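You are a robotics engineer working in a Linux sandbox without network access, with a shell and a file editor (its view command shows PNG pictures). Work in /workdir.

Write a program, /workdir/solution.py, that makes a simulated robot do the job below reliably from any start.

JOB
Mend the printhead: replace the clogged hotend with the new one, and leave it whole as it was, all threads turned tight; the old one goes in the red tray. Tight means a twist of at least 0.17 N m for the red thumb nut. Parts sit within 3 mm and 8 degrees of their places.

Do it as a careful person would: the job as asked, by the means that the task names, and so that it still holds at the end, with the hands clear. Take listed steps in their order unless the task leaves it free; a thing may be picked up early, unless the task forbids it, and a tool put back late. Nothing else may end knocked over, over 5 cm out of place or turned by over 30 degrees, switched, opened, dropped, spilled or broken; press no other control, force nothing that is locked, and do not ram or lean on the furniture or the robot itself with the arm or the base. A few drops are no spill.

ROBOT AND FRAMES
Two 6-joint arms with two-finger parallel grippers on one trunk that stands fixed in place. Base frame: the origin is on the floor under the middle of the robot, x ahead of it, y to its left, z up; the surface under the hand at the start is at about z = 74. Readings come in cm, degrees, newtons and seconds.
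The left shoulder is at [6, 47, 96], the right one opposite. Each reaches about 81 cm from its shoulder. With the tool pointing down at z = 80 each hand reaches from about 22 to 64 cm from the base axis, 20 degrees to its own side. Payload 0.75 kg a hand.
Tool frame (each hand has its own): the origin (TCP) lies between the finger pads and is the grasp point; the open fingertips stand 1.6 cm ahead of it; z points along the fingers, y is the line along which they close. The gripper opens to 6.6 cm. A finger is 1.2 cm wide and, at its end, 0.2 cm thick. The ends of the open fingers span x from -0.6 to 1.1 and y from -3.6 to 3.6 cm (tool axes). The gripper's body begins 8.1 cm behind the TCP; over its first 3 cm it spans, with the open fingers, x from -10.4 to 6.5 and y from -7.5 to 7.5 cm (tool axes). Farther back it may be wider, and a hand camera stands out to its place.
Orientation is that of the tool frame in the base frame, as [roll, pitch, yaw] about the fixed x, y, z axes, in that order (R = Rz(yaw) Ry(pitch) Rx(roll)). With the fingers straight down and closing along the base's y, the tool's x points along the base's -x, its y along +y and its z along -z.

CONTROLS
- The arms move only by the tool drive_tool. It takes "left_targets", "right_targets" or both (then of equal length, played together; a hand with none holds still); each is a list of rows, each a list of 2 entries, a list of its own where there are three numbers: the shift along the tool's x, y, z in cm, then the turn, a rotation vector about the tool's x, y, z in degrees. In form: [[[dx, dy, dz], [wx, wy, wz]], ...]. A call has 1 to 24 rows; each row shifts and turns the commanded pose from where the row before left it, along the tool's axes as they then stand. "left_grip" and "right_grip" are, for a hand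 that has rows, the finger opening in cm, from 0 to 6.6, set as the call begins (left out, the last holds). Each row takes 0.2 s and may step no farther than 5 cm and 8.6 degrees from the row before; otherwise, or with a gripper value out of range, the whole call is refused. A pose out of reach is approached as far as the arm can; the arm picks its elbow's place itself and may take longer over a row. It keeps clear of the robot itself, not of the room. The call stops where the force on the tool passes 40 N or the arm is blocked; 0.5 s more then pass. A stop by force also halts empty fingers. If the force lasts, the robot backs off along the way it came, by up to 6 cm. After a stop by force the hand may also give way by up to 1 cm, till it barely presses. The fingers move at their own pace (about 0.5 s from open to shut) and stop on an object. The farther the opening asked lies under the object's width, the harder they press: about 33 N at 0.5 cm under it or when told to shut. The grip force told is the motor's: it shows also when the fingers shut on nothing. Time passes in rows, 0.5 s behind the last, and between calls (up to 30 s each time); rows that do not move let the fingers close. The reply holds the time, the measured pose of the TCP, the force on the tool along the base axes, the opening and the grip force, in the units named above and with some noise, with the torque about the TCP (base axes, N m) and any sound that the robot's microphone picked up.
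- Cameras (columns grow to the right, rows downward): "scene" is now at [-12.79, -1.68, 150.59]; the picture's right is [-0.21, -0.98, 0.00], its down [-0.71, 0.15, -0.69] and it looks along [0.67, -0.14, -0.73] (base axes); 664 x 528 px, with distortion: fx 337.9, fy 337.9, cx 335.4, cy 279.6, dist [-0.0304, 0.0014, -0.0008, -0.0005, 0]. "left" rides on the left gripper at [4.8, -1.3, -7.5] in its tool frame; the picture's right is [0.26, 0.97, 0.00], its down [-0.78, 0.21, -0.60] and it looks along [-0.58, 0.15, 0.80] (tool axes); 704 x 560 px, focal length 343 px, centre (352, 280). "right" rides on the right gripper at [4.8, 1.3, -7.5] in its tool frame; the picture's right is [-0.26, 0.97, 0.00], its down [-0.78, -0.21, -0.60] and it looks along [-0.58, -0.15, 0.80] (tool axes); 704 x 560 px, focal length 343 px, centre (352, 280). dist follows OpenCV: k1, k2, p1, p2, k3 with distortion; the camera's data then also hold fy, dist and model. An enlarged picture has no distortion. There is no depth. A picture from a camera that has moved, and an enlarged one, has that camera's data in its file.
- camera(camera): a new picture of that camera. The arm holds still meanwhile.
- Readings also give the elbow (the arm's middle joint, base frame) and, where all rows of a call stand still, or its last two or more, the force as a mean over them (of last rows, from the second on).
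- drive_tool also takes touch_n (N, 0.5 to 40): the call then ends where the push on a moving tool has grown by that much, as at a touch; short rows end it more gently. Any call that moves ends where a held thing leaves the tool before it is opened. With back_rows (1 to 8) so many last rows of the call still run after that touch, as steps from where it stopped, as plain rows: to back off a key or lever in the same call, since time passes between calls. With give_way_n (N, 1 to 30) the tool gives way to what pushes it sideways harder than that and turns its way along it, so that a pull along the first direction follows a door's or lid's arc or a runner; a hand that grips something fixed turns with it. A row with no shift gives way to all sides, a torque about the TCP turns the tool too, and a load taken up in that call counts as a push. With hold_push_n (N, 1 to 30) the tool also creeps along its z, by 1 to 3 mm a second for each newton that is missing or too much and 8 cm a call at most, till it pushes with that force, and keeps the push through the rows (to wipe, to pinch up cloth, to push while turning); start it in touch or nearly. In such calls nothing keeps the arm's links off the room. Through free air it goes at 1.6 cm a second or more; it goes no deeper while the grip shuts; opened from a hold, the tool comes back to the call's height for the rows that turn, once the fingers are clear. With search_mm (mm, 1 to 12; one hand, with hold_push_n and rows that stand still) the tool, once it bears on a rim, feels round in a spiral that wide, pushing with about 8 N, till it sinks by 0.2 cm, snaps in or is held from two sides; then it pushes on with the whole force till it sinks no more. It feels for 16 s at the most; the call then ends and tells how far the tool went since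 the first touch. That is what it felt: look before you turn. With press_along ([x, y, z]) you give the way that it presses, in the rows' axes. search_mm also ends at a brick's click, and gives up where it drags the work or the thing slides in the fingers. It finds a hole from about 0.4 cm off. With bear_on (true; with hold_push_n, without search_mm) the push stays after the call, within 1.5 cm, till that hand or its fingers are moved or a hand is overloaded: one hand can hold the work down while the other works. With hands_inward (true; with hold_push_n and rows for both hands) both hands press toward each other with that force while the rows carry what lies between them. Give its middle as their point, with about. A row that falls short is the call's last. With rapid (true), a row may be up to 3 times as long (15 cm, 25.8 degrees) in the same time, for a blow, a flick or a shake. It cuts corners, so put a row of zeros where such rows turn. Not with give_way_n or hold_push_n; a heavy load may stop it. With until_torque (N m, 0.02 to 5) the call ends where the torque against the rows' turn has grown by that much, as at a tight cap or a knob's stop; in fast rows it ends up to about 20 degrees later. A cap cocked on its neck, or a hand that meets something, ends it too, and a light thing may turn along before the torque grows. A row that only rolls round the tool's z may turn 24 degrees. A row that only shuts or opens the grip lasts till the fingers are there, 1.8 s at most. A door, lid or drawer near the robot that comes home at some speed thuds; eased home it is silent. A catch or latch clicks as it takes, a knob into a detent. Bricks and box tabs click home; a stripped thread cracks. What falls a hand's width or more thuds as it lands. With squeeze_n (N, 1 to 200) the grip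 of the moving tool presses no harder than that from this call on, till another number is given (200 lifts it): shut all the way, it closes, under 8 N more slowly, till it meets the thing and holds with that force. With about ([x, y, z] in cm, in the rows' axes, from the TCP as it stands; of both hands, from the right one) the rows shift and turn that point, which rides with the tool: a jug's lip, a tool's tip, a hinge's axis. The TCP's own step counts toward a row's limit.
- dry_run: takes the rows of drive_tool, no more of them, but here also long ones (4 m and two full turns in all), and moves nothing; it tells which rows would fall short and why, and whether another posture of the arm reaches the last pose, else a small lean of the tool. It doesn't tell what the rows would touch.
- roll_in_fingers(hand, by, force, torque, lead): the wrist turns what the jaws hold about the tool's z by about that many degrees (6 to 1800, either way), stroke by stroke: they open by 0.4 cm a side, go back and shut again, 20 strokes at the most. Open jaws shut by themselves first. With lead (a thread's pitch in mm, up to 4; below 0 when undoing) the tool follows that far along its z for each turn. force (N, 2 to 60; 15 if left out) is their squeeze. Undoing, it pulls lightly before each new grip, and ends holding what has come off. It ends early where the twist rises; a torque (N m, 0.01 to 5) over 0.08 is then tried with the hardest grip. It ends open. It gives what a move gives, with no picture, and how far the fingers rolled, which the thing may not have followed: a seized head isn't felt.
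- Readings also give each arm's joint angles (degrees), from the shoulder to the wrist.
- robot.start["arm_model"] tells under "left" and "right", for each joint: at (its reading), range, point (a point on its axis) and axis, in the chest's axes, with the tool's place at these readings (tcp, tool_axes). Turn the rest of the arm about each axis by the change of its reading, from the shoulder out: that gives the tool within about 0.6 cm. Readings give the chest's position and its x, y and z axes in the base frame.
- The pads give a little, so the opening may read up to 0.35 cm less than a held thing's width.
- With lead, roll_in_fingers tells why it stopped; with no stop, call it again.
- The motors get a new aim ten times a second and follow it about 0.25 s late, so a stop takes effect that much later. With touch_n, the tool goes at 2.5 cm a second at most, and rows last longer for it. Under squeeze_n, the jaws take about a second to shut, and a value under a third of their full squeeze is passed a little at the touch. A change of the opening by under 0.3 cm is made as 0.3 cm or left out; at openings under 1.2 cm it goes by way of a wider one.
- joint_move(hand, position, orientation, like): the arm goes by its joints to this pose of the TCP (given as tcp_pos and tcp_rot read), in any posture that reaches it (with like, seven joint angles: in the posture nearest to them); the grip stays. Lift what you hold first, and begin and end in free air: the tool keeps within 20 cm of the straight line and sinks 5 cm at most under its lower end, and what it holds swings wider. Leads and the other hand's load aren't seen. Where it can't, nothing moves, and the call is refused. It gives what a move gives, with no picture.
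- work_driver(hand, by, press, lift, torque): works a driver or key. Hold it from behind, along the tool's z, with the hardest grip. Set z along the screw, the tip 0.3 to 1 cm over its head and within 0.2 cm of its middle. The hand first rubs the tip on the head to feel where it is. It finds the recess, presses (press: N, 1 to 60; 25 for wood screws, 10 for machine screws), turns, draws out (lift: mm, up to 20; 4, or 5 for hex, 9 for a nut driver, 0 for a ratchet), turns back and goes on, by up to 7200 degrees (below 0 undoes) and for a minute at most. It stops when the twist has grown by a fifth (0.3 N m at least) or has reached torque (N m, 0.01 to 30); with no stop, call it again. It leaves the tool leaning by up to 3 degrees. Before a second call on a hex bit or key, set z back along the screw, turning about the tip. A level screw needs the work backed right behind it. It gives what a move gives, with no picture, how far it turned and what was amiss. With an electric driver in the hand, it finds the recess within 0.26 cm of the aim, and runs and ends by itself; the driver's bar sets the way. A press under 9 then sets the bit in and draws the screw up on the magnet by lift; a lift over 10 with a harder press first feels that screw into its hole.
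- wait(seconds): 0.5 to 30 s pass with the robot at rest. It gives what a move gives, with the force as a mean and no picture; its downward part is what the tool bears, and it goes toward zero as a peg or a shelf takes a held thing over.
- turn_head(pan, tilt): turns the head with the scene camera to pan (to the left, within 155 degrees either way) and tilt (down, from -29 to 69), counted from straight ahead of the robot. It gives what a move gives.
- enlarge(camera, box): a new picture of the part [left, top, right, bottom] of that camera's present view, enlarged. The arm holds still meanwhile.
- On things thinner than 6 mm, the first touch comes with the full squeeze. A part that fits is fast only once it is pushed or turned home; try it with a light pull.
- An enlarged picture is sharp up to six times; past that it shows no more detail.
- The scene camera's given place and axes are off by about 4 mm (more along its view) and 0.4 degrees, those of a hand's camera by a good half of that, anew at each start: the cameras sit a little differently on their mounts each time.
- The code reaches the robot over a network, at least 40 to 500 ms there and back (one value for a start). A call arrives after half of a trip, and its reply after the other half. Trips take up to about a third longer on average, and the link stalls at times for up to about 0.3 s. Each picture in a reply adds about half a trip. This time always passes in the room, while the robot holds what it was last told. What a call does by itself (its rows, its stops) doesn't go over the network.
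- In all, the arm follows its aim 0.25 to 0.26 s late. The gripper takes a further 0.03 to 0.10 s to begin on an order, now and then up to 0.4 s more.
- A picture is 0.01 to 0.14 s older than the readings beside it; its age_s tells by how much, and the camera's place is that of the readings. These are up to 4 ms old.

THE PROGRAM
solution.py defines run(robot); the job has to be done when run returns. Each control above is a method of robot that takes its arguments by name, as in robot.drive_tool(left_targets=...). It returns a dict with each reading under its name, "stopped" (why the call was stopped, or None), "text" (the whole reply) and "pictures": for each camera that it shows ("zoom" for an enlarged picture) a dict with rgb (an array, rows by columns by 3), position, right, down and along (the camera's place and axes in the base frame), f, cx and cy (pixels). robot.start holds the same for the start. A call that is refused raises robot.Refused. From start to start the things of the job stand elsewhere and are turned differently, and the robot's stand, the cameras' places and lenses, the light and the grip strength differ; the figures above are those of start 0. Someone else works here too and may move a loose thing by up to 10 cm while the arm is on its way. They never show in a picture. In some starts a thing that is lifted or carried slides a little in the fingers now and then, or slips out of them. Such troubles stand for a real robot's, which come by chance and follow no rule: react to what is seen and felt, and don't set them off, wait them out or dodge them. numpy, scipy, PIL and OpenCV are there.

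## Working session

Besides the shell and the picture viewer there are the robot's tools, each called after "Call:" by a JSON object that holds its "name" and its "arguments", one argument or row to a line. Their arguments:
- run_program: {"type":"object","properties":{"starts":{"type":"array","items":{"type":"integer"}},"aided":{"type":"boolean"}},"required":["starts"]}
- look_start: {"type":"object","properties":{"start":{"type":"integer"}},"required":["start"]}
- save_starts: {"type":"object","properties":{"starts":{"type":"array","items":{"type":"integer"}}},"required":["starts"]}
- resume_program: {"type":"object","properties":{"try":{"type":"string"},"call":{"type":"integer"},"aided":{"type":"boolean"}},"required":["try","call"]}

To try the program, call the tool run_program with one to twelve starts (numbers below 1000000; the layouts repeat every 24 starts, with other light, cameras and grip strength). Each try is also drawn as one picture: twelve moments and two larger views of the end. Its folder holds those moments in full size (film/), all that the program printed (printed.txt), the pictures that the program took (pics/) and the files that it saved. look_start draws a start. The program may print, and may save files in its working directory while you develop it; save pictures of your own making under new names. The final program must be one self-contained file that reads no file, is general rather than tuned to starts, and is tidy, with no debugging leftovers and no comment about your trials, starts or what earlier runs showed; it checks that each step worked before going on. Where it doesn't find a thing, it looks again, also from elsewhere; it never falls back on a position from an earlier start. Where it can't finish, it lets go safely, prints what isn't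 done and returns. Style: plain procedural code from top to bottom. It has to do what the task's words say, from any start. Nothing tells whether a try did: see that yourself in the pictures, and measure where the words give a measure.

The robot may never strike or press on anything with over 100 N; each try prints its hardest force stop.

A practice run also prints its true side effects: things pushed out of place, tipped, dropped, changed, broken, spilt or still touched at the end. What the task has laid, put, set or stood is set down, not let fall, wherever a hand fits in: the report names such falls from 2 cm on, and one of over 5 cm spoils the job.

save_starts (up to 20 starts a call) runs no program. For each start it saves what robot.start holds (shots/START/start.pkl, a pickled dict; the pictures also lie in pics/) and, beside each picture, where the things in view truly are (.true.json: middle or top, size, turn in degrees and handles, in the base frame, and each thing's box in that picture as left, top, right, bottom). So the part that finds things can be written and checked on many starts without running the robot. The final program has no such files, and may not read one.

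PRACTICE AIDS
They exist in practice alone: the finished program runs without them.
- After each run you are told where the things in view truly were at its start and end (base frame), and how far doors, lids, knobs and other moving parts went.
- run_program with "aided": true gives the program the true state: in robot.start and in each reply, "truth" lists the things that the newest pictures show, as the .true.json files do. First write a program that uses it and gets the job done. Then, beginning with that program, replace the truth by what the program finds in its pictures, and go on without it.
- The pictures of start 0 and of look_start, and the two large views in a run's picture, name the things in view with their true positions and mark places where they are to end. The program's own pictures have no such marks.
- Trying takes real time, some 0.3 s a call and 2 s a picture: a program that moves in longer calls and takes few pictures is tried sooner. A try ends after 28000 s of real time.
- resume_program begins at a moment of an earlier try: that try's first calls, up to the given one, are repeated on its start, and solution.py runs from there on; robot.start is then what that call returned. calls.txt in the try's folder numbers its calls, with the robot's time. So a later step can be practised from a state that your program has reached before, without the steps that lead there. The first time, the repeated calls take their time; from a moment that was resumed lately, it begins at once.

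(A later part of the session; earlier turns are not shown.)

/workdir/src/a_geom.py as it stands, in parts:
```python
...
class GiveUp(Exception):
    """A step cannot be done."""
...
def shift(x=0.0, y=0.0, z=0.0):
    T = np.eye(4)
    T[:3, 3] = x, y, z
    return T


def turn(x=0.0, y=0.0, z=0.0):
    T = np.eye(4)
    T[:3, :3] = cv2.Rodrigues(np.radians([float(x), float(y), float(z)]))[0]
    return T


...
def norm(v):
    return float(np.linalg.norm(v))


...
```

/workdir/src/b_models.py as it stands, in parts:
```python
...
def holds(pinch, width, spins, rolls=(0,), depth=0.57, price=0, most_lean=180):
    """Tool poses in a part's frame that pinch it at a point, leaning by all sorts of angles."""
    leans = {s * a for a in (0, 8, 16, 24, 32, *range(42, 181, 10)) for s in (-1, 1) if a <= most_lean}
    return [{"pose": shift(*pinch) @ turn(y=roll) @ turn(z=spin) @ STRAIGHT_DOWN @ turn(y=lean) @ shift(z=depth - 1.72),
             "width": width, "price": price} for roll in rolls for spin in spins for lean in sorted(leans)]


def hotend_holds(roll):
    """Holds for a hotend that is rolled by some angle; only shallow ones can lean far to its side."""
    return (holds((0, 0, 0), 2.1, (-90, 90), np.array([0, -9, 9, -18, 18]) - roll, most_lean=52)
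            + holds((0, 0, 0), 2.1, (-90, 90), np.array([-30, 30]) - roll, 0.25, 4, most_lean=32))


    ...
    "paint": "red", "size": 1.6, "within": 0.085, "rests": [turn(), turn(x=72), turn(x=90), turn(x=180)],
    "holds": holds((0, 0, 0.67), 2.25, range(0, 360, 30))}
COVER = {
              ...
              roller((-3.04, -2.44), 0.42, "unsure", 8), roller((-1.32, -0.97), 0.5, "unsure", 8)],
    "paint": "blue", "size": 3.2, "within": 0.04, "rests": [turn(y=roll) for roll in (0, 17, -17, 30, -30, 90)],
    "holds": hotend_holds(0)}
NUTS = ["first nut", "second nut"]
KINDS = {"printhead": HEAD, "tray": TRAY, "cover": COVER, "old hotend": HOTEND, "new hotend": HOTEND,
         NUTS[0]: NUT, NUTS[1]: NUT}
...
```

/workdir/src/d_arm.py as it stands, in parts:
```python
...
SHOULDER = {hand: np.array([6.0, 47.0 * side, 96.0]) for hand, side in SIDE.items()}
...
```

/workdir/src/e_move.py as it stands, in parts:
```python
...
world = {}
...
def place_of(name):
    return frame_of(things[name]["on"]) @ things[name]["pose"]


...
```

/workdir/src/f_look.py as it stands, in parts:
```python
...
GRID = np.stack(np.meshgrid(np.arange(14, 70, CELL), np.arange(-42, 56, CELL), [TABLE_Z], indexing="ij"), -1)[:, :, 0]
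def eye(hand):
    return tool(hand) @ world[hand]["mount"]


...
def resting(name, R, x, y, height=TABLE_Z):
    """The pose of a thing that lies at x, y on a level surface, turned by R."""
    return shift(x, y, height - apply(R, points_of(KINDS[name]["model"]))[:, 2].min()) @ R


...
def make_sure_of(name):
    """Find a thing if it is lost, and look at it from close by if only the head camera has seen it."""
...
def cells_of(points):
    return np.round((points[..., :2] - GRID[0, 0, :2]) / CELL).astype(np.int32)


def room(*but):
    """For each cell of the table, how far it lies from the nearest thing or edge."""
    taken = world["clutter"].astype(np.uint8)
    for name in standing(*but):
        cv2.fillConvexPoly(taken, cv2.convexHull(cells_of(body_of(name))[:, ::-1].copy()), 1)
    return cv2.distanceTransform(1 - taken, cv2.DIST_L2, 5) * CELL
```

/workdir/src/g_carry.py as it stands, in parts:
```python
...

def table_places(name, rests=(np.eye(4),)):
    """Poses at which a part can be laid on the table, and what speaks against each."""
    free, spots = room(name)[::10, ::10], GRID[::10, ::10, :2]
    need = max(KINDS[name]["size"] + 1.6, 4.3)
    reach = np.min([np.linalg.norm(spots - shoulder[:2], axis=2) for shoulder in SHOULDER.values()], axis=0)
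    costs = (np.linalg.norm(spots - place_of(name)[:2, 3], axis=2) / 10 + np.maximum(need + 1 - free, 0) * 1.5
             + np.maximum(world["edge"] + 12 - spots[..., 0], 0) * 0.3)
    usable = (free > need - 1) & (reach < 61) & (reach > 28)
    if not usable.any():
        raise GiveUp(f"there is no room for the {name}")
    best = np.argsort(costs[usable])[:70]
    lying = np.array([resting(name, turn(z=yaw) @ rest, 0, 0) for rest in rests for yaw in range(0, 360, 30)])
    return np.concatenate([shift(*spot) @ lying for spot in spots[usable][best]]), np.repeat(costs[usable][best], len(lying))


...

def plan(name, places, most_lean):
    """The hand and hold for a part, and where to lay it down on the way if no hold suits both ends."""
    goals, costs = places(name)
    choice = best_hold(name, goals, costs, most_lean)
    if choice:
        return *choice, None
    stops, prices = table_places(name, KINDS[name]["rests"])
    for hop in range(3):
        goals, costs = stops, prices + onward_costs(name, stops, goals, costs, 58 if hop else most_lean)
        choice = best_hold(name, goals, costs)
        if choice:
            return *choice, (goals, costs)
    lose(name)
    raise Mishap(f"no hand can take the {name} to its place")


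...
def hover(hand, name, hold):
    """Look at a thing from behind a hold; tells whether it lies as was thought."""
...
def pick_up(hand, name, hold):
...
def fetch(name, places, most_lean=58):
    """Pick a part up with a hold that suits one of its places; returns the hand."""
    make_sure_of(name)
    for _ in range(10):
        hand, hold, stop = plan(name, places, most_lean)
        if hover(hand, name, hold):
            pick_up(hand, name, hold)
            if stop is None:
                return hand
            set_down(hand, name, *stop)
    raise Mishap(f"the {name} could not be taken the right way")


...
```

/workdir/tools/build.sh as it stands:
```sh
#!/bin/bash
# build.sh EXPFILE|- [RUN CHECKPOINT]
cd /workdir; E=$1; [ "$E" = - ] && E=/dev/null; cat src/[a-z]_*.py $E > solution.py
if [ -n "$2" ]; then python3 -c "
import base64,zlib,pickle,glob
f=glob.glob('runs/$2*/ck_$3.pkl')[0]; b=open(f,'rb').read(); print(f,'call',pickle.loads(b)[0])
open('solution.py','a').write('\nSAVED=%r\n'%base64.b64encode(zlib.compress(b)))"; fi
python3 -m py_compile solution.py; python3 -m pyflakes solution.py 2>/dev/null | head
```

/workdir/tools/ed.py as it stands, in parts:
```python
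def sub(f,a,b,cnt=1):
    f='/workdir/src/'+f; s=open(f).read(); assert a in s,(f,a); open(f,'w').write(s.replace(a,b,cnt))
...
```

```bash
cd /workdir && cat tools/mock.py; cat src/c_vision.py; cat tools/sum.sh; nproc; ls runs | tail -20
```

```text
# kinematic dry run of the planner on the layouts (no vision, no physics)
exec(open('/workdir/tools/vis.py').read())
import time,os
V=os.environ.get('V')
_log=log
def log(*a):
    if a[0] in ('drag','short','refused') or (V and a[0]=='hold') or V=='2': _log('   ',*a)
    if a[0]=='hold': HOLDS.append('%s:%s%.0f/%.0f'%(a[1][:3],a[2][0],a[6],a[7]))
def debug_reply(*a): pass
def debug_move(*a): pass
def checkpoint(*a): pass
def debug_begin(r): return r,0
HOLDS=[]
class R:
    class Refused(Exception): pass
    def __init__(s):
        s.T={h:shift(30,15*SIDE[h],104)@STRAIGHT_DOWN for h in SIDE}; s.gap={h:6.6 for h in SIDE}; s.t=0; s.n=0
        s.start=dict(s.reply(),pictures={h:{} for h in SIDE})
    def reply(s):
        r={'stopped':None}
        for h in SIDE:
            r[h+'_tcp_pos']=s.T[h][:3,3]; r[h+'_tcp_rot']=Rotation.from_matrix(s.T[h][:3,:3]).as_euler('xyz',degrees=True)
            r[h+'_joint angles']=np.insert(joints_for(h,s.T[h]),2,0); r[h+'_finger_gap']=s.gap[h]; r[h+'_torque']=[0,0,0]
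        return r
    def drive_tool(s,**k):
        s.n+=1
        for h in SIDE:
            if h+'_targets' in k:
                rows=k[h+'_targets']; s.t+=0.7+0.2*len(rows)
                for a,w in rows:
                    if norm(a)>5 or (norm(w)>8.6 and (norm(w)>24 or norm(w[:2])>1e-3 or norm(a)>1e-3)): log('refused',a,w); raise s.Refused('row')
                    s.T[h]=nudge(s.T[h],np.r_[a,w]); q=joints_for(h,s.T[h])
                    if norm(gap_between(forward(h,q),s.T[h])[:3])>0.05 or q[1]>70 or abs(q[3])>175 or not -105<q[4]<126 or abs(q[5])>175: log('short',h,q,s.T[h][:3,3])
                if h+'_grip' in k: s.gap[h]=k[h+'_grip'] or world[h]['width']
        return s.reply()
def check_grip(*a): pass
def see(hand,*names):
    for n in names:
        things[n]['rough']=False
        if n in HOMES and norm(miss_of(n)[:2])<0.3 and -1<miss_of(n)[2]<0: note(n,shift(z=-miss_of(n)[2])@place_of(n),things[n]['on'])
        if n in HOMES and things[n]['on']=='table' and body_of(n)[:,2].min()<74.1: note(n,shift(z=0.45)@place_of(n),'table')
def look(*a): return None
def measure(*a): return True
def calibrate_mount(h): return True
def comes_off(hand,name):
    note(name,place_of(name),hand if DIR[0] else 'printhead'); return DIR[0]
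def turn_till_tight(*a): return True
DIR=[True]
_start=start_nut
def start_nut(name):
    DIR[0]=False; h=_start(name); note(name,head_pose()@HOMES[name],'printhead'); return h
def survey():
    for h in SIDE: park(h)
    tr={t['name']:t for t in truth_of(S) if 'centre' in t}
    world['guess'][12:]=*tr['printhead']['centre'][:2],tr['printhead']['yaw']; things['printhead']['lost']=False
    note('tray',shift(*tr['red tray']['centre'][:2],74)@turn(z=tr['red tray']['yaw']),'table')
    note('new hotend',shift(*tr['new hotend']['centre'])@turn(z=tr['new hotend']['yaw']),'table')
    f=glob.glob('/workdir/runs/013_start%d/p002.pkl'%S)
    if f: map_table(load(f[0],False)[1])
    else:
        c=np.zeros(GRID.shape[:2],np.uint8); b=tr['spares board']
        cv2.fillConvexPoly(c,cv2.convexHull(cells_of(apply(shift(*b['centre'])@turn(z=b['yaw']),corners_of((-b['size'][0]/2,b['size'][0]/2),(-b['size'][1]/2,b['size'][1]/2),[0])))[:,::-1].copy()),1)
        c[GRID[...,0]<head_pose()[0,3]-18]=1; c[GRID[...,0]<24]=1
        world['clutter']=c>0; world['edge']=max(24,head_pose()[0,3]-18)
STEPS[0]=(STEPS[0][0],survey); STEPS.pop()
PLAY=PLAY*0
def learn_from_miss(*a): pass
for S in [int(a) for a in sys.argv[1:]] or range(24):
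    t0=time.time(); DIR[0]=True; r=R(); print('layout',S,end=' '); run(r); print('   sim %.0f s, %d calls, cpu %.1f'%(r.t,r.n,time.time()-t0), 'left over',world['dragged'][:2,3],*HOLDS); HOLDS.clear()

# ---------------------------------------------------------------- pictures

HUES = {"red": (3, 13, 0.22), "yellow": (45, 12, 0.28), "blue": (221, 22, 0.22), "purple": (272, 24, 0.12)}
PAINTS = list(HUES) + ["plain", "dot", "hole", "finger", "base", "unsure"]
NOTHING = len(PAINTS)


def camera_pose(pic):
    T = np.eye(4)
    T[:3, :3] = Rotation.from_matrix(np.array([pic["right"], pic["down"], pic["along"]]).T).as_matrix()
    T[:3, 3] = pic["position"]
    return T


def project(pic, points):
    """Pixels of points that are given in the camera's frame."""
    return points[..., :2] / np.maximum(points[..., 2:], 0.1) * pic["f"] + [pic["cx"], pic["cy"]]


def rays(pic, pixels):
    flat = (np.asarray(pixels, float) - [pic["cx"], pic["cy"]]) / pic["f"]
    return np.concatenate([flat, np.ones_like(flat[..., :1])], axis=-1)


def prepare(pic):
    """Add to a picture its smoothed colours and, for each paint, how much every pixel looks like it."""
    if "dist" in pic:
        K = np.array([[pic["f"], 0, pic["cx"]], [0, pic["f"], pic["cy"]], [0, 0, 1]])
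        pic = dict(pic, rgb=cv2.undistort(pic["rgb"], K, np.array(pic["dist"], float)))
    rgb = cv2.GaussianBlur(pic["rgb"].astype(np.float32) / 255, (0, 0), 0.8)
    hue = cv2.cvtColor(rgb, cv2.COLOR_RGB2HSV)[..., 0]
    top = rgb.max(2)
    saturation = (top - rgb.min(2)) / (top + 0.06)
    maps = [np.clip((saturation - least) / 0.14, 0, 1) * np.clip(3 - 2 * np.abs(wrap(hue - middle)) / width, 0, 1)
            for middle, width, least in HUES.values()]
    return dict(pic, smooth=np.sqrt(rgb), paint=np.dstack(maps).astype(np.float32), pose=camera_pose(pic))


def sample(image, pixels):
    pixels = pixels.astype(np.float32)
    return cv2.remap(image, pixels[..., 0], pixels[..., 1], cv2.INTER_LINEAR, borderMode=cv2.BORDER_REPLICATE)


def in_picture(pic, pixels, margin=0):
    rows, columns = pic["rgb"].shape[:2]
    return (pixels >= margin).all(-1) & (pixels[..., 0] < columns - margin) & (pixels[..., 1] < rows - margin)


def cast(scene, directions):
    """Depth, paint and owner of what rays from the camera meet first; scene lists (model, pose in the camera)."""
    depth = np.full(len(directions), np.inf)
    paint = np.full(len(directions), NOTHING)
    owner = np.full(len(directions), -1)
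    for number, (model, T) in enumerate(scene):
        eye, ways = inv(T)[:3, 3], directions @ T[:3, :3]
        units = ways / np.linalg.norm(ways, axis=1, keepdims=True)
        for part in model:
            to_middle = part["middle"] - eye
            near = np.flatnonzero(to_middle @ to_middle - (units @ to_middle) ** 2 < part["radius"] ** 2)
            if not len(near):
                continue
            slope = ways[near] @ part["planes"][:, :3].T + 1e-12
            t = -(part["planes"][:, :3] @ eye + part["planes"][:, 3]) / slope
            enter, leave = np.where(slope < 0, t, 0).max(1), np.where(slope > 0, t, np.inf).min(1)
            hit = (enter < leave) & (enter < depth[near])
            depth[near[hit]], paint[near[hit]], owner[near[hit]] = enter[hit], PAINTS.index(part["paint"]), number
    return depth, paint, owner


def outline(pic, model, T, others=(), spacing=5.0, creases=False):
    """Visible edge points of a model: the points, their outward normals in the picture and the paints on both sides."""
    eye = np.r_[inv(T)[:3, 3], 1]
    points, ways, middles = [], [], []
    for part in model:
        e = part["edges"]
        front = np.c_[e[:, 6:10] @ eye > 0, e[:, 10:14] @ eye > 0]
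        e = e[front.any(1) if creases and len(e) == 12 else front[:, 0] != front[:, 1]]
        ends = [project(pic, apply(T, e[:, k:k + 3])) for k in (0, 3)]
        run = np.r_[0, np.cumsum(np.minimum(np.linalg.norm(ends[1] - ends[0], axis=1), 1500) + 1e-6)]
        at = np.arange(spacing / 2, run[-1], spacing)
        k = np.searchsorted(run, at) - 1
        way = e[k, 3:6] - e[k, :3]
        points.append(e[k, :3] + way * ((at - run[k]) / (run[k + 1] - run[k]))[:, None])
        ways.append(way / np.linalg.norm(way, axis=1, keepdims=True))
        middles.append(np.tile(part["points"].mean(0), (len(k), 1)))
    points, ways, middles = map(np.concatenate, (points, ways, middles))
    seen = apply(T, points)
    pixels = project(pic, seen)
    keep = in_picture(pic, pixels, 4) & (seen[:, 2] > 1)
    points, ways, middles, seen, pixels = points[keep], ways[keep], middles[keep], seen[keep], pixels[keep]
    normals = (project(pic, apply(T, points + 0.01 * ways)) - pixels)[:, ::-1] * [1, -1]
    normals /= np.linalg.norm(normals, axis=1, keepdims=True) + 1e-12
    normals *= np.sign(((pixels - project(pic, apply(T, middles))) * normals).sum(1, keepdims=True))
    scene = [(model, T)] + list(others)
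    depth, paint, owner = (v.reshape(4, -1) for v in cast(
        scene, rays(pic, np.concatenate([pixels + normals * step for step in (-0.2, 0.2, -2, 2)]))))
    keep = (depth[1] > seen[:, 2] - 0.03 - 3 * seen[:, 2] / pic["f"]) & (owner[0] == 0) & (paint[0] == paint[2])
    keep &= (paint[1] == paint[3]) & ~np.isin(paint[0], [PAINTS.index("unsure"), PAINTS.index("base")])
    keep &= (paint[1] != PAINTS.index("unsure")) | ((owner[1] > 0) & (depth[1] > seen[:, 2]))
    keep &= (paint[1] != PAINTS.index("finger")) | (owner[1] == 0)
    keep &= (paint[0] != paint[1]) | (creases & (paint[0] == PAINTS.index("plain")))
    return points[keep], normals[keep], paint[0, keep], paint[1, keep]


def find_edges(pic, pixels, normals, inner, outer, reach):
    """For each edge point, how far along its normal the picture has that edge, and how clear it is."""
    steps = np.arange(-reach - 3, reach + 4)
    line = pixels[:, None] + normals[:, None] * steps[:, None]
    colour, paint = sample(pic["smooth"], line), sample(pic["paint"], line)
    paint = np.concatenate([paint, np.zeros(paint.shape[:2] + (NOTHING + 1 - len(HUES),))], axis=2)
    index = np.arange(len(pixels))
    which = paint[index, :, inner] - paint[index, :, outer]
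    change = np.linalg.norm(colour[:, 2:] - colour[:, :-2], axis=2)
    step = (which[:, :-6] + which[:, 1:-5] - which[:, 5:-1] - which[:, 6:]) / 2
    brighter = (colour[:, 5:-1] - colour[:, 1:-5]).mean(2)
    dark = np.isin(inner, [PAINTS.index("hole"), PAINTS.index("finger")])[:, None]
    coloured = ((inner < len(HUES)) | (outer < len(HUES)))[:, None]
    light = (inner == PAINTS.index("dot"))[:, None]
    fits = np.where(dark, brighter / 0.08, np.where(coloured, step / 0.7, np.where(light, -brighter, abs(brighter)) / 0.08))
    mirrored = ((inner == PAINTS.index("blue")) & (outer == PAINTS.index("red")))[:, None]
    fits = np.where(mirrored, np.maximum(fits, abs(brighter) / 0.08), fits)
    middle = change[:, 2:-2]
    peak = (middle >= change[:, 1:-3]) & (middle >= change[:, 3:-1]) & in_picture(pic, line[:, 3:-3], 2)
    clear = np.clip(fits, 0, 1) * middle / (middle + 0.04) * peak
    best = np.argmax(clear * (1 - 0.5 * (steps[3:-3] / (reach + 1)) ** 2), axis=1)
    before, at, after = (change[index, best + k] for k in (1, 2, 3))
    fraction = np.clip((before - after) / (2 * np.minimum(before - 2 * at + after, -1e-6)), -0.5, 0.5)
    return best - reach + fraction, clear[index, best]


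def fit(pic, model, T, spread, others=(), reach=0.5, creases=False, within=0.035, axes=np.eye(3)):
    """Move a model (pose T in the camera's frame) onto its edges in a picture.

    spread tells how far each of its six coordinates may change (along axes, if they are not its own), reach how far to search and within how exact it is.
    Returns the pose, the share of the expected edge points that were found, and what they tell of each coordinate.
    """
    prior, scale = T, pic["f"] / max(T[2, 3], 4)
    axes = np.kron(np.eye(2), axes)
    stiffness = axes.T @ np.diag(1 / np.square(spread)) @ axes
    least = max(4.0, 2 * (within - 0.02) * scale)
    window = float(np.clip(reach * scale, least, 70))
    for _ in range(14):
        points, normals, inner, outer = outline(pic, model, T, others, 4 + window / 8, creases)
        if len(points) < 12:
            return T, 0.0, np.zeros((6, 6))
        pixels = project(pic, apply(T, points))
        offset, clear = find_edges(pic, pixels, normals, inner, outer, int(window))
        found = pixels + normals * offset[:, None]
        slopes = np.stack([((project(pic, apply(nudge(T, step), points)) - pixels) * normals).sum(1) * 1000
                           for step in np.eye(6) / 1000], axis=1)
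        width = max(window / 3, 1.0)
        for _ in range(4):
            miss = ((found - project(pic, apply(T, points))) * normals).sum(1)
            weight = clear * (clear > 0.12) / (1 + (miss / width) ** 2) ** 2 / (2 * width) ** 2
            T = nudge(T, np.linalg.solve(slopes.T @ (slopes * weight[:, None]) + stiffness,
                                         slopes.T @ (weight * miss) - stiffness @ gap_between(prior, T)))
        miss = ((found - project(pic, apply(T, points))) * normals).sum(1)
        good = (clear > 0.12) & (abs(miss) < max(1.5, within * scale))
        moved = np.abs(project(pic, apply(T, points)) - pixels).max()
        if window <= least and moved < 0.4:
            break
        window = max(least, min(window, max(window * 0.55, moved)))
    return T, float(good.mean()), slopes[good].T @ slopes[good] / 4

#!/bin/bash
for r in "$@"; do echo "== $r"; grep -E "^ *[0-9]+ +[0-9.]+ (== checkpoint step|MISHAP|GIVEUP|hold|drag|pull|twists|bears|set down|clear of|head jumped)" /workdir/runs/$r/log.txt | sed -e 's/  */ /g' -e 's/Traceback.*//' -e 's/== checkpoint//' | cut -c1-120; done
2
013_start22
013_start23
013_start5
013_start8
013_start9
014_start1
015_start1
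016_start1
017_start1
018_start1
019_start0
019_start3
019_start8
020_start0
020_start8
021_start10
021_start21
021_start22
021_start3
022_start3
```

```bash
cd /workdir && cat tools/ed.py && cp -r src old/src_022 && cat > /tmp/e1.py <<'EOF'
exec(open('/workdir/tools/ed.py').read())
sub('src/b_models.py','''    "holds": holds((0, 0, 0.67), 2.25, range(0, 360, 30))}''','''    "holds": holds((0, 0, 0.67), 2.25, range(0, 360, 30)) + holds((0, 0, 0), 2.3, (-90, 90), [90], price=10)}''')
sub('src/b_models.py','''"rests": [turn(y=roll) for roll in (0, 17, -17, 30, -30, 90)],
    "holds": hotend_holds(0)}''','''"rests": [turn(y=roll) for roll in (0, 17, -17, 30, -30, 90, -90)],
    "holds": hotend_holds(0) + hotend_holds(90) + hotend_holds(-90)}''')
sub('src/g_carry.py','''def table_places(name, rests=(np.eye(4),)):
    """Poses at which a part can be laid on the table, and what speaks against each."""
    free, spots = room(name)[::10, ::10], GRID[::10, ::10, :2]
    need = max(KINDS[name]["size"] + 1.6, 4.3)
    reach = np.min([np.linalg.norm(spots - shoulder[:2], axis=2) for shoulder in SHOULDER.values()], axis=0)
    costs = (np.linalg.norm(spots - place_of(name)[:2, 3], axis=2) / 10 + np.maximum(need + 1 - free, 0) * 1.5
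             + np.maximum(world["edge"] + 12 - spots[..., 0], 0) * 0.3)
    usable = (free > need - 1) & (reach < 61) & (reach > 28)
    if not usable.any():
        raise GiveUp(f"there is no room for the {name}")
    best = np.argsort(costs[usable])[:70]
    lying = np.array([resting(name, turn(z=yaw) @ rest, 0, 0) for rest in rests for yaw in range(0, 360, 30)])
    return np.concatenate([shift(*spot) @ lying for spot in spots[usable][best]]), np.repeat(costs[usable][best], len(lying))
''','''def table_places(name, rests=(np.eye(4),)):
    """Poses at which a part can be laid on the table, near by or between the arms, and what speaks against each."""
    free, spots = room(name)[::10, ::10], GRID[::10, ::10, :2]
    need = max(KINDS[name]["size"] + 1.6, 4.3)
    reach = np.sort([np.linalg.norm(spots - shoulder[:2], axis=2) for shoulder in SHOULDER.values()], axis=0)
    costs = (np.linalg.norm(spots - place_of(name)[:2, 3], axis=2) / 10 + np.maximum(need + 1 - free, 0) * 1.5
             + np.maximum(world["edge"] + 12 - spots[..., 0], 0) * 0.3)
    usable = (free > need - 1) & (reach[0] < 61) & (reach[0] > 28)
    if not usable.any():
        raise GiveUp(f"there is no room for the {name}")
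    best = np.union1d(np.argsort(costs[usable])[:70], np.argsort((costs + reach[1] / 2)[usable])[:20])
    lying = np.array([resting(name, turn(z=yaw) @ rest, 0, 0) for rest in rests for yaw in range(0, 360, 30)])
    return np.concatenate([shift(*spot) @ lying for spot in spots[usable][best]]), np.repeat(costs[usable][best], len(lying))
''')
sub('src/g_carry.py','''def plan(name, places, most_lean):
    """The hand and hold for a part, and where to lay it down on the way if no hold suits both ends."""''','''def plan(name, places, most_lean, visited):
    """The hand and hold for a part, and a new spot to lay it down on the way if no hold suits both ends."""''')
sub('src/g_carry.py','''    stops, prices = table_places(name, KINDS[name]["rests"])
    for hop in range(3):''','''    stops, prices = table_places(name, KINDS[name]["rests"])
    prices += np.maximum(9 - room(name)[tuple(cells_of(stops[:, :3, 3]).T)], 0) * 0.6
    for spot in visited:
        prices[np.linalg.norm(stops[:, :2, 3] - spot, axis=1) < 3] += 15
    for hop in range(3):''')
sub('src/g_carry.py','''    make_sure_of(name)
    for _ in range(10):
        hand, hold, stop = plan(name, places, most_lean)
        if hover(hand, name, hold):
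            pick_up(hand, name, hold)''','''    make_sure_of(name)
    visited = []
    for _ in range(10):
        hand, hold, stop = plan(name, places, most_lean, visited)
        if hover(hand, name, hold):
            visited.append(place_of(name)[:2, 3])
            pick_up(hand, name, hold)''')
EOF
python3 /tmp/e1.py && tools/build.sh - && (timeout 550 python3 tools/mock2.py "first nut" > /tmp/m2a.txt 2>&1 &  timeout 550 python3 tools/mock2.py cover "old hotend" "new hotend" > /tmp/m2b.txt 2>&1; wait); cut -c1-200 /tmp/m2a.txt; grep -c ok /tmp/m2b.txt; grep -E "FAIL|short|refused|!" /tmp/m2b.txt | cut -c1-200; awk '{print NF}' /tmp/m2b.txt | sort -n | uniq -c
```

```text
def sub(f,a,b,cnt=1):
    f='/workdir/src/'+f; s=open(f).read(); assert a in s,(f,a); open(f,'w').write(s.replace(a,b,cnt))
def between(f,a,b,new):
    f='/workdir/src/'+f; s=open(f).read(); i=s.index(a); j=s.index(b,i); open(f,'w').write(s[:i]+new+s[j:])Traceback (most recent call last):
  File "/tmp/e1.py", line 2, in <module>
    sub('src/b_models.py','''    "holds": holds((0, 0, 0.67), 2.25, range(0, 360, 30))}''','''    "holds": holds((0, 0, 0.67), 2.25, range(0, 360, 30)) + holds((0, 0, 0), 2.3, (-90, 90), [90], price=10)}''')
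    ~~~^^^^^^^^^^^^^^^^^^^^^^^^^^^^^^^^^^^^^^^^^^^^^^^^^^^^^^^^^^^^^^^^^^^^^^^^^^^^^^^^^^^^^^^^^^^^^^^^^^^^^^^^^^^^^^^^^^^^^^^^^^^^^^^^^^^^^^^^^^^^^^^^^^^^^^^^^^^^^^^^^^^^^^^^^^^^^^^^^^^^^^^^^^^^^^^^^^^^^^^^
  File "<string>", line 2, in sub
FileNotFoundError: [Errno 2] No such file or directory: '/workdir/src/src/b_models.py'
cut: /tmp/m2a.txt: No such file or directory
grep: /tmp/m2b.txt: No such file or directory
grep: /tmp/m2b.txt: No such file or directory
awk: fatal: cannot open file `/tmp/m2b.txt' for reading: No such file or directory
```

```bash
cd /workdir && sed -i "s#sub('src/#sub('#" /tmp/e1.py && python3 /tmp/e1.py && tools/build.sh - && (OMP_NUM_THREADS=1 timeout 550 python3 tools/mock2.py "first nut" > /tmp/m2a.txt 2>&1 &  OMP_NUM_THREADS=1 timeout 550 python3 tools/mock2.py cover "old hotend" "new hotend" > /tmp/m2b.txt 2>&1; wait); cut -c1-200 /tmp/m2a.txt; grep -c ok /tmp/m2b.txt; grep -E "FAIL|short|refused|!" /tmp/m2b.txt | cut -c1-200; awk '{print NF}' /tmp/m2b.txt | sort -n | uniq -c
```

```text
first nut 0 L20 [ 30. -14.] r41 ok 1s r2.2:0/0 t0 l2.2:0/0 t0
first nut 0 L15 [ 43. -22.] r45 ok 1s r2.2:16/16 t0 l2.2:0/0 t0
first nut 0 L13 [ 38. -16.] r45 ok 0s r2.2:0/0 t0
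first nut 1 L0 [46.  1.] r61 ok 2s r2.3:18/18 t72 l2.2:40/32 t0 l2.2:0/0 t0
first nut 1 L9 [41. 34.] r37 ok 0s l2.2:30/42 t0 l2.2:0/0 t0
first nut 1 L0 [50. 19.] r52 ok 0s l2.2:39/42 t0 l2.2:0/0 t0
first nut 2 L16 [41. -2.] r57 ok 2s r2.2:2/20 t72 l2.2:40/32 t0 l2.2:0/0 t0
first nut 2 L9 [55. 24.] r54 ok 2s l2.2:8/10 t72 l2.2:40/32 t0 l2.2:0/0 t0
first nut 2 L19 [33.  8.] r48 ok 1s l2.2:38/52 t0 l2.2:0/0 t0
first nut 3 L21 [ 37. -11.] r47 ok 12s r2.2:8/8 t180 r2.2:8/8 t180 r2.2:8/8 t180 r2.2:38/52 t90 r2.2:58/32 t0 l2.2:0/0 t0
first nut 3 L23 [27.  4.] r48 ok 6s l2.2:8/8 t180 l2.2:38/52 t90 l2.2:38/52 t0 l2.2:0/0 t0
first nut 3 L4 [ 43. -17.] r48 ok 23s r2.2:8/8 t180 r2.2:8/8 t180 r2.2:8/8 t180 r2.2:8/8 t180 r2.2:38/52 t90 r2.2:8/10 t72 r2.2:40/32 t0
75
     14 10
     24 11
     11 12
     15 13
      7 14
      1 15
      3 16
```

```bash
cd /workdir && awk 'NF>=13' /tmp/m2b.txt | cut -c1-160; (OMP_NUM_THREADS=1 timeout 500 python3 tools/mock.py > /tmp/m1.txt 2>&1 & SEED=5 OMP_NUM_THREADS=1 timeout 500 python3 tools/mock2.py > /tmp/m2c.txt 2>&1; wait); grep -c mended /tmp/m1.txt; grep -E "Stopped|short|refused|Trying" /tmp/m1.txt; grep "sim " /tmp/m1.txt | cut -c1-170; grep -c ok /tmp/m2c.txt; grep -E "FAIL|short|refused|!" /tmp/m2c.txt | cut -c1-200
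```

```text
cover 3 L6 [53.  0.] r67 ok 3s r3.5:36/36 t152 r3.5:30/30 t92 r3.5:10/27 t55 l3.5:23/32 t0
cover 3 L3 [53.  6.] r62 ok 5s l3.5:20/20 t152 r3.5:30/30 t92 r3.5:20/17 t55 l3.5:31/24 t0
cover 4 L12 [40. -5.] r54 ok 3s r3.5:18/10 t152 r3.5:50/47 t55 l3.5:31/24 t0
cover 4 L21 [53.  0.] r66 ok 3s l3.5:28/28 t180 r3.5:30/30 t92 l3.5:50/42 t0
cover 5 L20 [50.  1.] r64 ok 2s r0.7:22/26 t76 r0.7:14/14 t76 l0.7:16/16 t76 l3.5:52/24 t0
cover 5 L19 [59. -7.] r66 ok 3s l0.7:42/44 t76 r3.0:2/2 t50 l3.0:26/24 t0
cover 6 L19 [ 58. -10.] r64 ok 1s r0.7:35/26 t84 l3.0:50/42 t0
cover 6 L22 [53.  0.] r66 ok 3s l0.7:23/23 t76 l3.5:52/24 t0 l3.0:16/16 t0
new hotend 0 L21 [52. -2.] r64 ok 1s r2.1:20/8 t17 l2.1:12/11 t0
new hotend 1 L21 [ 60. -10.] r66 ok 1s r2.1:23/16 t0 l2.1:12/12 t0
new hotend 2 L11 [50.  0.] r64 ok 1s r2.1:19/8 t0 l2.1:0/0 t0
new hotend 3 L20 [53.  5.] r63 ok 1s l2.1:18/18 t30 l2.1:12/18 t0
new hotend 3 L20 [34. -8.] r48 ok 2s r2.1:9/4 t17 l2.1:9/8 t0
new hotend 5 L14 [ 30. -17.] r38 ok 2s r2.1:30/30 t30 r2.1:21/9 t0
new hotend 5 L19 [33. 22.] r36 ok 1s l2.1:30/30 t30 l2.1:12/18 t0
new hotend 5 L5 [40. -6.] r53 ok 1s r2.1:31/31 t30 l2.1:21/9 t0
new hotend 6 L7 [56.  0.] r68 ok 1s l2.1:30/30 t30 l2.1:12/18 t0
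new hotend 6 L2 [58. 24.] r57 ok 7s l2.1:0/0 t90 l2.1:31/31 t30 l2.1:12/18 t0
new hotend 6 L2 [33. -6.] r49 ok 2s r2.1:30/30 t30 l2.1:14/20 t0
old hotend 1 L0 [57. -3.] r68 ok 3s r2.1:30/24 t30 r2.1:22/12 t0
old hotend 2 L0 [ 53. -13.] r58 ok 4s r2.1:1/1 t17 r2.1:8/9 t0
old hotend 2 L5 [54.  3.] r65 ok 2s r2.1:32/32 t17 r2.1:19/8 t0
old hotend 3 L21 [56. 15.] r60 ok 3s l2.1:12/9 t17 r2.1:9/8 t0
old hotend 4 L6 [55.  3.] r65 ok 3s l2.1:24/20 t0 r2.1:0/0 t0
old hotend 4 L4 [31.  7.] r47 ok 3s l2.1:9/4 t17 r2.1:9/8 t0
old hotend 5 L8 [49.  4.] r61 ok 3s l2.1:8/8 t90 r2.1:9/9 t90
24
   sim 439 s, 226 calls, cpu 2.2 left over [-0. -0.] cov:l0/0 old:r32/32 new:l0/0 cov:l0/0 fir:l0/0 sec:l0/0
   sim 408 s, 208 calls, cpu 1.8 left over [0. 0.] cov:r8/8 old:r8/8 new:l0/0 cov:r8/8 fir:l0/0 sec:l0/0
   sim 440 s, 238 calls, cpu 5.3 left over [ 0. -0.] cov:l0/0 old:l8/8 old:r0/0 new:l0/0 cov:l0/0 fir:l0/0 sec:l0/0
   sim 425 s, 222 calls, cpu 5.1 left over [0. 0.] cov:l0/0 old:l8/8 old:r0/0 new:l0/0 cov:l0/0 fir:l0/0 sec:l0/0
   sim 463 s, 231 calls, cpu 2.2 left over [-0. -0.] cov:r0/0 old:r0/0 new:l9/9 cov:r0/0 fir:l0/0 sec:r0/0
   sim 449 s, 238 calls, cpu 4.7 left over [-0. -0.] cov:l0/0 old:l0/17 old:r8/9 new:l0/0 cov:l0/0 fir:l0/0 sec:l0/0
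   sim 445 s, 241 calls, cpu 5.1 left over [-0. -0.] cov:l0/0 old:l0/0 old:r8/8 new:l0/0 cov:l0/0 fir:l0/0 sec:l0/0
   sim 402 s, 208 calls, cpu 1.8 left over [0. 0.] cov:l8/8 old:l12/12 new:l0/0 cov:l8/8 fir:l0/0 sec:l0/0
   sim 417 s, 209 calls, cpu 2.0 left over [0. 0.] cov:l0/0 old:r0/0 new:l0/0 cov:l0/0 fir:l0/0 sec:r0/0
   sim 449 s, 240 calls, cpu 5.4 left over [-0.  0.] cov:l0/0 old:l8/8 old:r0/0 new:l0/0 cov:l0/0 fir:l0/0 sec:l0/0
   sim 452 s, 241 calls, cpu 5.4 left over [ 0. -0.] cov:l8/8 old:l0/0 old:r0/0 new:l0/0 cov:l8/8 fir:l0/0 sec:l0/0
   sim 405 s, 208 calls, cpu 1.9 left over [0. 0.] cov:l0/0 old:r26/26 new:l0/0 cov:l0/0 fir:l0/0 sec:l0/0
   sim 427 s, 223 calls, cpu 4.5 left over [0. 0.] cov:l0/0 old:l8/8 old:r8/8 new:l0/0 cov:l0/0 fir:l0/0 sec:l0/0
   sim 417 s, 209 calls, cpu 2.0 left over [0. 0.] cov:l0/0 old:r0/0 new:l0/0 cov:l0/0 fir:l0/0 sec:r0/0
   sim 436 s, 223 calls, cpu 2.1 left over [0. 0.] cov:r0/0 old:r0/0 new:l8/8 cov:r0/0 fir:r0/0 sec:r0/0
   sim 414 s, 209 calls, cpu 2.1 left over [0. 0.] cov:r0/0 old:r0/0 new:l0/0 cov:r0/0 fir:l0/0 sec:l0/0
   sim 434 s, 226 calls, cpu 2.1 left over [-0. -0.] cov:l0/0 old:r18/18 new:l0/0 cov:l0/0 fir:l0/0 sec:l0/0
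   sim 459 s, 230 calls, cpu 2.2 left over [ 0. -0.] cov:r0/0 old:r0/0 new:l0/0 cov:r0/0 fir:l0/0 sec:r0/0
   sim 429 s, 225 calls, cpu 2.0 left over [ 0. -0.] cov:l0/0 old:l24/24 new:l0/0 cov:l0/0 fir:l0/0 sec:l0/0
   sim 449 s, 241 calls, cpu 5.5 left over [0. 0.] cov:l0/0 old:l0/0 old:r0/0 new:l0/0 cov:l0/0 fir:l0/0 sec:l0/0
   sim 429 s, 224 calls, cpu 5.6 left over [0. 0.] cov:l0/0 old:l8/8 old:r0/0 new:l0/0 cov:l0/0 fir:l0/0 sec:l0/0
   sim 466 s, 242 calls, cpu 5.1 left over [-0. -0.] cov:l8/8 old:l8/8 old:r0/0 new:l0/0 cov:l8/8 fir:l0/0 sec:l0/0
   sim 440 s, 226 calls, cpu 2.1 left over [0. 0.] cov:r0/0 old:r0/0 new:l18/18 cov:r0/0 fir:r0/0 sec:r0/0
   sim 415 s, 208 calls, cpu 1.9 left over [0. 0.] cov:l0/0 old:r0/0 new:l0/0 cov:l0/0 fir:l0/0 sec:r0/0
84
cover 9 L21 [61. -5.] r69 FAIL 37s !no hand can take the cover to its place !no hand can take the cover to its place !no hand can take the cover to its place !no hand can take the cover to its place !
old hotend 6 L21 [61.  0.] r72 FAIL 78s !no hand can take the old hotend to its place !no hand can take the old hotend to its place !no hand can take the old hotend to its place !no hand can take the 
first nut 1 L5 [52.  5.] r62 FAIL 15s !no hand can take the first nut to its place !no hand can take the first nut to its place !no hand can take the first nut to its place !no hand can take the first
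```

```bash
cd /workdir && tools/build.sh - && grep -c SAVED solution.py
```

```text
2
```

Call:
{"name": "run_program", "arguments": {
  "starts": [21,26,28,29],
  "aided": true
}}

```text
start 21: the program ran to its end; ended at 718 s after 499 calls; force stops 0; side effects: none; picture: runs/023_start21/film.png
truly, at the start (base frame, cm): printhead middle [51.3, 8.2, 77.1], turned -92.0 degrees; new hotend middle [45.6, 38.1, 75.7], turned 121.0 degrees; fan cover middle [51.1, 8.2, 78.1], turned -92.0 degrees; red thumb nut middle [52.8, 11.2, 80.6], turned -92.0 degrees; red thumb nut middle [52.5, 5.1, 80.6], turned -92.0 degrees; clogged hotend middle [50.3, 8.2, 77.4], turned -92.0 degrees; red tray top [43.7, -15.0, 74.4], turned -99.0 degrees; red tray middle [43.7, -15.0, 75.2], turned -99.0 degrees; spares board middle [45.3, 36.4, 75.1], turned -109.0 degrees; printhead leaflet middle [72.6, 9.5, 87.3], turned -87.0 degrees
truly, at the end (base frame, cm): printhead middle [50.5, 8.0, 77.1], turned -93.0 degrees; new hotend middle [49.5, 8.1, 77.4], turned -92.0 degrees; fan cover middle [50.3, 8.0, 78.1], turned -93.0 degrees; red thumb nut middle [52.0, 11.1, 80.6], turned 156.0 degrees; red thumb nut middle [51.7, 4.9, 80.6], turned 80.0 degrees; clogged hotend middle [43.4, -14.9, 75.5], turned -174.0 degrees; red tray top [43.7, -15.0, 74.4], turned -99.0 degrees; spares board middle [45.3, 36.4, 75.1], turned -109.0 degrees; red tray middle [43.7, -15.0, 75.2], turned -99.0 degrees; orange t-shirt middle [61.1, -47.2, 77.6], its own corners (two of the hem, then the upper outer ends) [[61.5, -55.1, 74.5], [60.7, -47.9, 74.5], [70.9, -42.3, 74.5], [53.4, -52.7, 74.5]], the middle of its top edge [63.3, -38.8, 74.9], 21% lying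 open; laundry bin middle [62.0, -47.5, 78.2], turned 0.0 degrees
Trying again: the first nut has shifted in the fingers.
The printhead is mended.

start 26: the program ran to its end; ended at 765 s after 455 calls; force stops 0; side effects: none; picture: runs/023_start26/film.png
truly, at the start (base frame, cm): printhead middle [49.2, 7.7, 77.1], turned -100.0 degrees; new hotend middle [35.9, 32.3, 75.7], turned -106.0 degrees; fan cover middle [49.0, 7.7, 78.1], turned -100.0 degrees; red thumb nut middle [51.1, 10.5, 80.6], turned -100.0 degrees; red thumb nut middle [50.0, 4.4, 80.6], turned -100.0 degrees; clogged hotend middle [48.2, 7.8, 77.4], turned -100.0 degrees; red tray top [46.9, -12.1, 74.4], turned -83.0 degrees; red tray middle [46.9, -12.1, 75.2], turned -83.0 degrees; spares board middle [37.8, 37.3, 75.1], turned -87.0 degrees; printhead leaflet middle [70.6, 0.1, 87.3], turned -94.0 degrees
truly, at the end (base frame, cm): printhead middle [48.9, 8.0, 77.1], turned -98.0 degrees; new hotend middle [48.0, 8.1, 77.4], turned -97.0 degrees; fan cover middle [48.7, 8.0, 78.1], turned -97.0 degrees; red thumb nut middle [50.7, 10.9, 80.6], turned 65.0 degrees; red thumb nut middle [49.8, 4.7, 80.6], turned 86.0 degrees; clogged hotend middle [45.2, -10.2, 75.5], turned -128.0 degrees; red tray top [46.9, -12.1, 74.4], turned -83.0 degrees; spares board middle [37.8, 37.3, 75.1], turned -87.0 degrees; orange t-shirt middle [61.1, -52.2, 77.6], its own corners (two of the hem, then the upper outer ends) [[61.5, -60.1, 74.5], [60.7, -52.9, 74.5], [70.9, -47.3, 74.5], [53.4, -57.7, 74.5]], the middle of its top edge [63.3, -43.8, 74.9], 21% lying open; laundry bin middle [62.0, -52.5, 78.2], turned 0.0 degrees
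The printhead is mended.

start 28: the program ran to its end; ended at 2048 s after 1603 calls; force stops 0; side effects: none; picture: runs/023_start28/film.png
truly, at the start (base frame, cm): printhead middle [40.8, -1.1, 77.1], turned -42.0 degrees; new hotend middle [46.0, 24.2, 75.7], turned 175.0 degrees; fan cover middle [40.7, -1.3, 78.1], turned -42.0 degrees; red thumb nut middle [39.5, 2.0, 80.6], turned -42.0 degrees; red thumb nut middle [44.1, -2.2, 80.6], turned -42.0 degrees; clogged hotend middle [40.2, -1.9, 77.4], turned -42.0 degrees; red tray top [50.2, -23.0, 74.4], turned -96.0 degrees; spares board middle [46.4, 27.0, 75.1], turned -82.0 degrees; red tray middle [50.2, -23.0, 75.2], turned -96.0 degrees; printhead leaflet middle [80.0, 10.8, 87.3], turned -80.0 degrees
truly, at the end (base frame, cm): printhead middle [39.2, -2.9, 77.1], turned -43.0 degrees; new hotend middle [38.6, -3.7, 77.4], turned 140.0 degrees; fan cover middle [39.1, -3.0, 78.1], turned -43.0 degrees; red thumb nut middle [37.9, 0.2, 80.6], turned 170.0 degrees; red thumb nut middle [58.8, -37.4, 75.1], turned -46.0 degrees; clogged hotend middle [50.5, -23.2, 75.5], turned -66.0 degrees; red tray top [50.2, -23.0, 74.4], turned -96.0 degrees; spares board middle [46.4, 27.1, 75.1], turned -82.0 degrees; red tray middle [50.2, -23.0, 75.2], turned -96.0 degrees
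Trying again: the new hotend is not where it was.
Trying again: the first nut has shifted in the fingers.
Trying again: the second nut could not be taken the right way.
Trying again: the second nut could not be taken the right way.
Trying again: the second nut could not be taken the right way.
Trying again: the second nut could not be taken the right way.
Trying again: the second nut could not be taken the right way.
Trying again: the second nut could not be taken the right way.
Stopped: it went wrong too often. Not done: tighten the second nut, put the printhead back, check the tray.

start 29: the program ran to its end; ended at 773 s after 546 calls; force stops 0; side effects: none; picture: runs/023_start29/film.png
truly, at the start (base frame, cm): printhead middle [50.6, 10.3, 77.1], turned -109.0 degrees; new hotend middle [54.7, 26.6, 75.7], turned 146.0 degrees; fan cover middle [50.4, 10.4, 78.1], turned -109.0 degrees; red thumb nut middle [52.9, 12.8, 80.6], turned -109.0 degrees; red thumb nut middle [50.9, 6.9, 80.6], turned -109.0 degrees; clogged hotend middle [49.7, 10.6, 77.4], turned -109.0 degrees; red tray top [54.8, -10.6, 74.4], turned -71.0 degrees; red tray middle [54.8, -10.6, 75.2], turned -71.0 degrees; spares board middle [49.8, 36.6, 75.1], turned -93.0 degrees
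truly, at the end (base frame, cm): printhead middle [49.5, 8.5, 77.1], turned -115.0 degrees; new hotend middle [48.7, 8.9, 77.4], turned -115.0 degrees; fan cover middle [49.4, 8.5, 78.1], turned -115.0 degrees; red thumb nut middle [52.1, 10.7, 80.6], turned -65.0 degrees; red thumb nut middle [49.4, 5.1, 80.6], turned 78.0 degrees; clogged hotend middle [53.5, -10.9, 75.5], turned -25.0 degrees; red tray top [54.8, -10.6, 74.4], turned -71.0 degrees; spares board middle [50.0, 36.5, 75.1], turned -93.0 degrees
Trying again: the cover slipped out of the fingers.
Trying again: the first nut is not where it was.
The printhead is mended.
```

```bash
cd /workdir; tools/sum.sh 023_start28 | head -70; cat tools/lg.sh
```

```text
== 023_start28
 5 6.1  step1 cpu 1 find the things
 13 20.8  step2 cpu 2 get the right hand ready
 22 38.4  step3 cpu 3 get the left hand ready
 22 38.4 drag right 3.00 lean 0.00 by [-2. -2. 0.] clear 2.85 2.75 1.55
 79 155.7 pull 0.85
 80 155.7 clear of stud 1.44 0.98
 88 167.8 set down at [ 0.03 -0.04 -0.23]
 91 170.7  step4 cpu 6 take off the first nut
 135 266.8 pull 0.92
 136 266.8 clear of stud 1.47 0.94
 143 278.4 set down at [-0.05 -0.07 -0.23]
 146 281.4  step5 cpu 9 take off the second nut
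 146 281.4 hold cover right 3.47 3.81 lean 0.00 0.00 [ 56.5 -37. 76.55] tilt 0.00 0.00
 164 308.2 set down at [-0.04 0.02 -0.21]
 167 311.1  step6 cpu 10 take off the cover
 170 314.7 hold old hotend right 2.10 0.00 lean 0.00 0.00 [ 50.45 -22.62 75.49] tilt 0.00 0.00
 189 339.3 set down at [ 0.17 0.11 -0.14]
 192 343.0  step7 cpu 12 put the old hotend in the tray
 196 351.2 MISHAP the new hotend is not where it was 
 199 356.2 hold new hotend left 2.10 2.18 lean 9.08 5.13 [38.44 -3.53 77.4 ] tilt 4.06 0.00
 201 359.5 hold new hotend left 2.10 13.82 lean 30.03 13.48 [38.44 -3.53 77.4 ] tilt 16.58 0.00
 230 399.1  step8 cpu 18 fit the new hotend
 230 399.1 hold cover right 3.47 0.01 lean 0.29 0.00 [38.38 -3.65 78.4 ] tilt 0.29 0.00
 262 443.5  step9 cpu 19 fit the cover
 262 443.5 hold first nut left 2.25 0.76 lean 0.00 0.00 [37.78 0.27 80.55] tilt 0.00 0.00
 278 468.4 MISHAP the first nut has shifted in the fingers 
 285 480.8 set down at [-0.02 -0.01 -0.33]
 288 483.4 hold first nut left 2.25 0.63 lean 0.00 0.00 [37.79 0.26 80.55] tilt 0.00 0.00
 312 512.7 bears at [ 0.02 -0.02 0.56 -0.09 -0.04 0. ]
 314 517.8 pull 0.09
 374 610.2 twists [-0.03 0.03 0.19 0.31]
 377 613.1  step10 cpu 23 tighten the first nut
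 377 613.1 hold second nut right 2.25 2.40 lean 0.00 0.00 [49. -9.5 75.15] tilt 0.00 0.00
 397 642.4 set down at [ 0.13 0.04 -0.22]
 400 646.1 hold second nut right 2.25 3.16 lean 0.00 0.00 [ 61.5 -37. 75.15] tilt 0.00 0.00
 417 668.4 set down at [ 0. 0.07 -0.38]
 420 671.4 hold second nut right 2.25 0.02 lean 0.00 0.00 [ 61.5 -37. 75.15] tilt 0.00 0.00
 435 688.4 set down at [ 0.06 0.07 -0.38]
 438 692.1 hold second nut right 2.25 0.36 lean 0.00 0.00 [ 59. -39.5 75.15] tilt 0.00 0.00
 455 712.2 set down at [-0.02 0.15 -0.41]
 458 715.7 hold second nut right 2.25 0.03 lean 0.00 0.00 [ 59. -39.5 75.15] tilt 0.00 0.00
 474 733.9 set down at [ 0.04 -0.01 -0.36]
 477 736.8 hold second nut right 2.25 0.36 lean 0.00 0.00 [ 56.5 -42. 75.15] tilt 0.00 0.00
 494 757.6 set down at [-0.05 0.18 -0.35]
 497 760.5 hold second nut right 2.25 0.03 lean 0.00 0.00 [ 56.5 -42. 75.15] tilt 0.00 0.00
 512 777.8 set down at [ 0.15 0.03 -0.33]
 515 781.5 hold second nut right 2.25 0.49 lean 0.00 0.00 [ 61.5 -42. 75.15] tilt 0.00 0.00
 532 801.9 set down at [ 0.05 0.06 -0.37]
 535 805.6 hold second nut right 2.25 0.01 lean 0.00 0.00 [ 61.5 -42. 75.15] tilt 0.00 0.00
 550 823.1 set down at [ 0.09 0.04 -0.39]
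 553 826.8 hold second nut right 2.25 1.46 lean 0.00 0.00 [ 51.5 -42. 75.15] tilt 0.00 0.00
 570 847.6 set down at [ 0.07 -0. -0.34]
 573 850.5 MISHAP the second nut could not be taken the right way 
 576 854.5 hold second nut right 2.25 0.25 lean 0.00 0.00 [ 54. -42. 75.15] tilt 0.00 0.00
 593 874.1 set down at [-0.01 0.05 -0.35]
 596 877.8 hold second nut right 2.25 0.26 lean 0.00 0.00 [ 56.5 -42. 75.15] tilt 0.00 0.00
 615 899.6 set down at [ 0.08 0.02 -0.35]
 618 903.3 hold second nut right 2.25 0.25 lean 0.00 0.00 [ 59. -42. 75.15] tilt 0.00 0.00
 635 923.2 set down at [-0.01 0.02 -0.34]
 638 926.1 hold second nut right 2.25 0.25 lean 0.00 0.00 [ 59. -39.5 75.15] tilt 0.00 0.00
 657 947.9 set down at [ 0.17 0.02 -0.25]
 660 950.8 hold second nut right 2.25 0.25 lean 0.00 0.00 [ 61.5 -39.5 75.15] tilt 0.00 0.00
 677 971.0 set down at [-0.25 -0.06 -0.4 ]
 680 974.0 hold second nut right 2.25 0.27 lean 0.00 0.00 [ 61.5 -37. 75.15] tilt 0.00 0.00
 698 995.2 set down at [ 0.09 0.01 -0.35]
 701 997.9 hold second nut right 2.25 1.08 lean 0.00 0.00 [ 59. -37. 75.15] tilt 0.00 0.00
 719 1018.9 set down at [ 0.01 0.14 -0.4 ]
 722 1022.4 hold second nut right 2.25 1.46 lean 0.00 0.00 [ 56.5 -37. 75.15] tilt 0.00 0.00
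 741 1044.9 set down at [-0.1 0.1 -0.39]
#!/bin/bash
# lg.sh RUN FROM TO
awk -v a=$2 -v b=$3 '$1>=a && $1<=b' /workdir/runs/$1/log.txt | grep -E "^ *[0-9]+ +[0-9.]+ " | grep -v -E "^ +[0-9]+ +[0-9.]+ +(off|guess)" | sed -e 's/  */ /g' | cut -c1-${4:-170}
```

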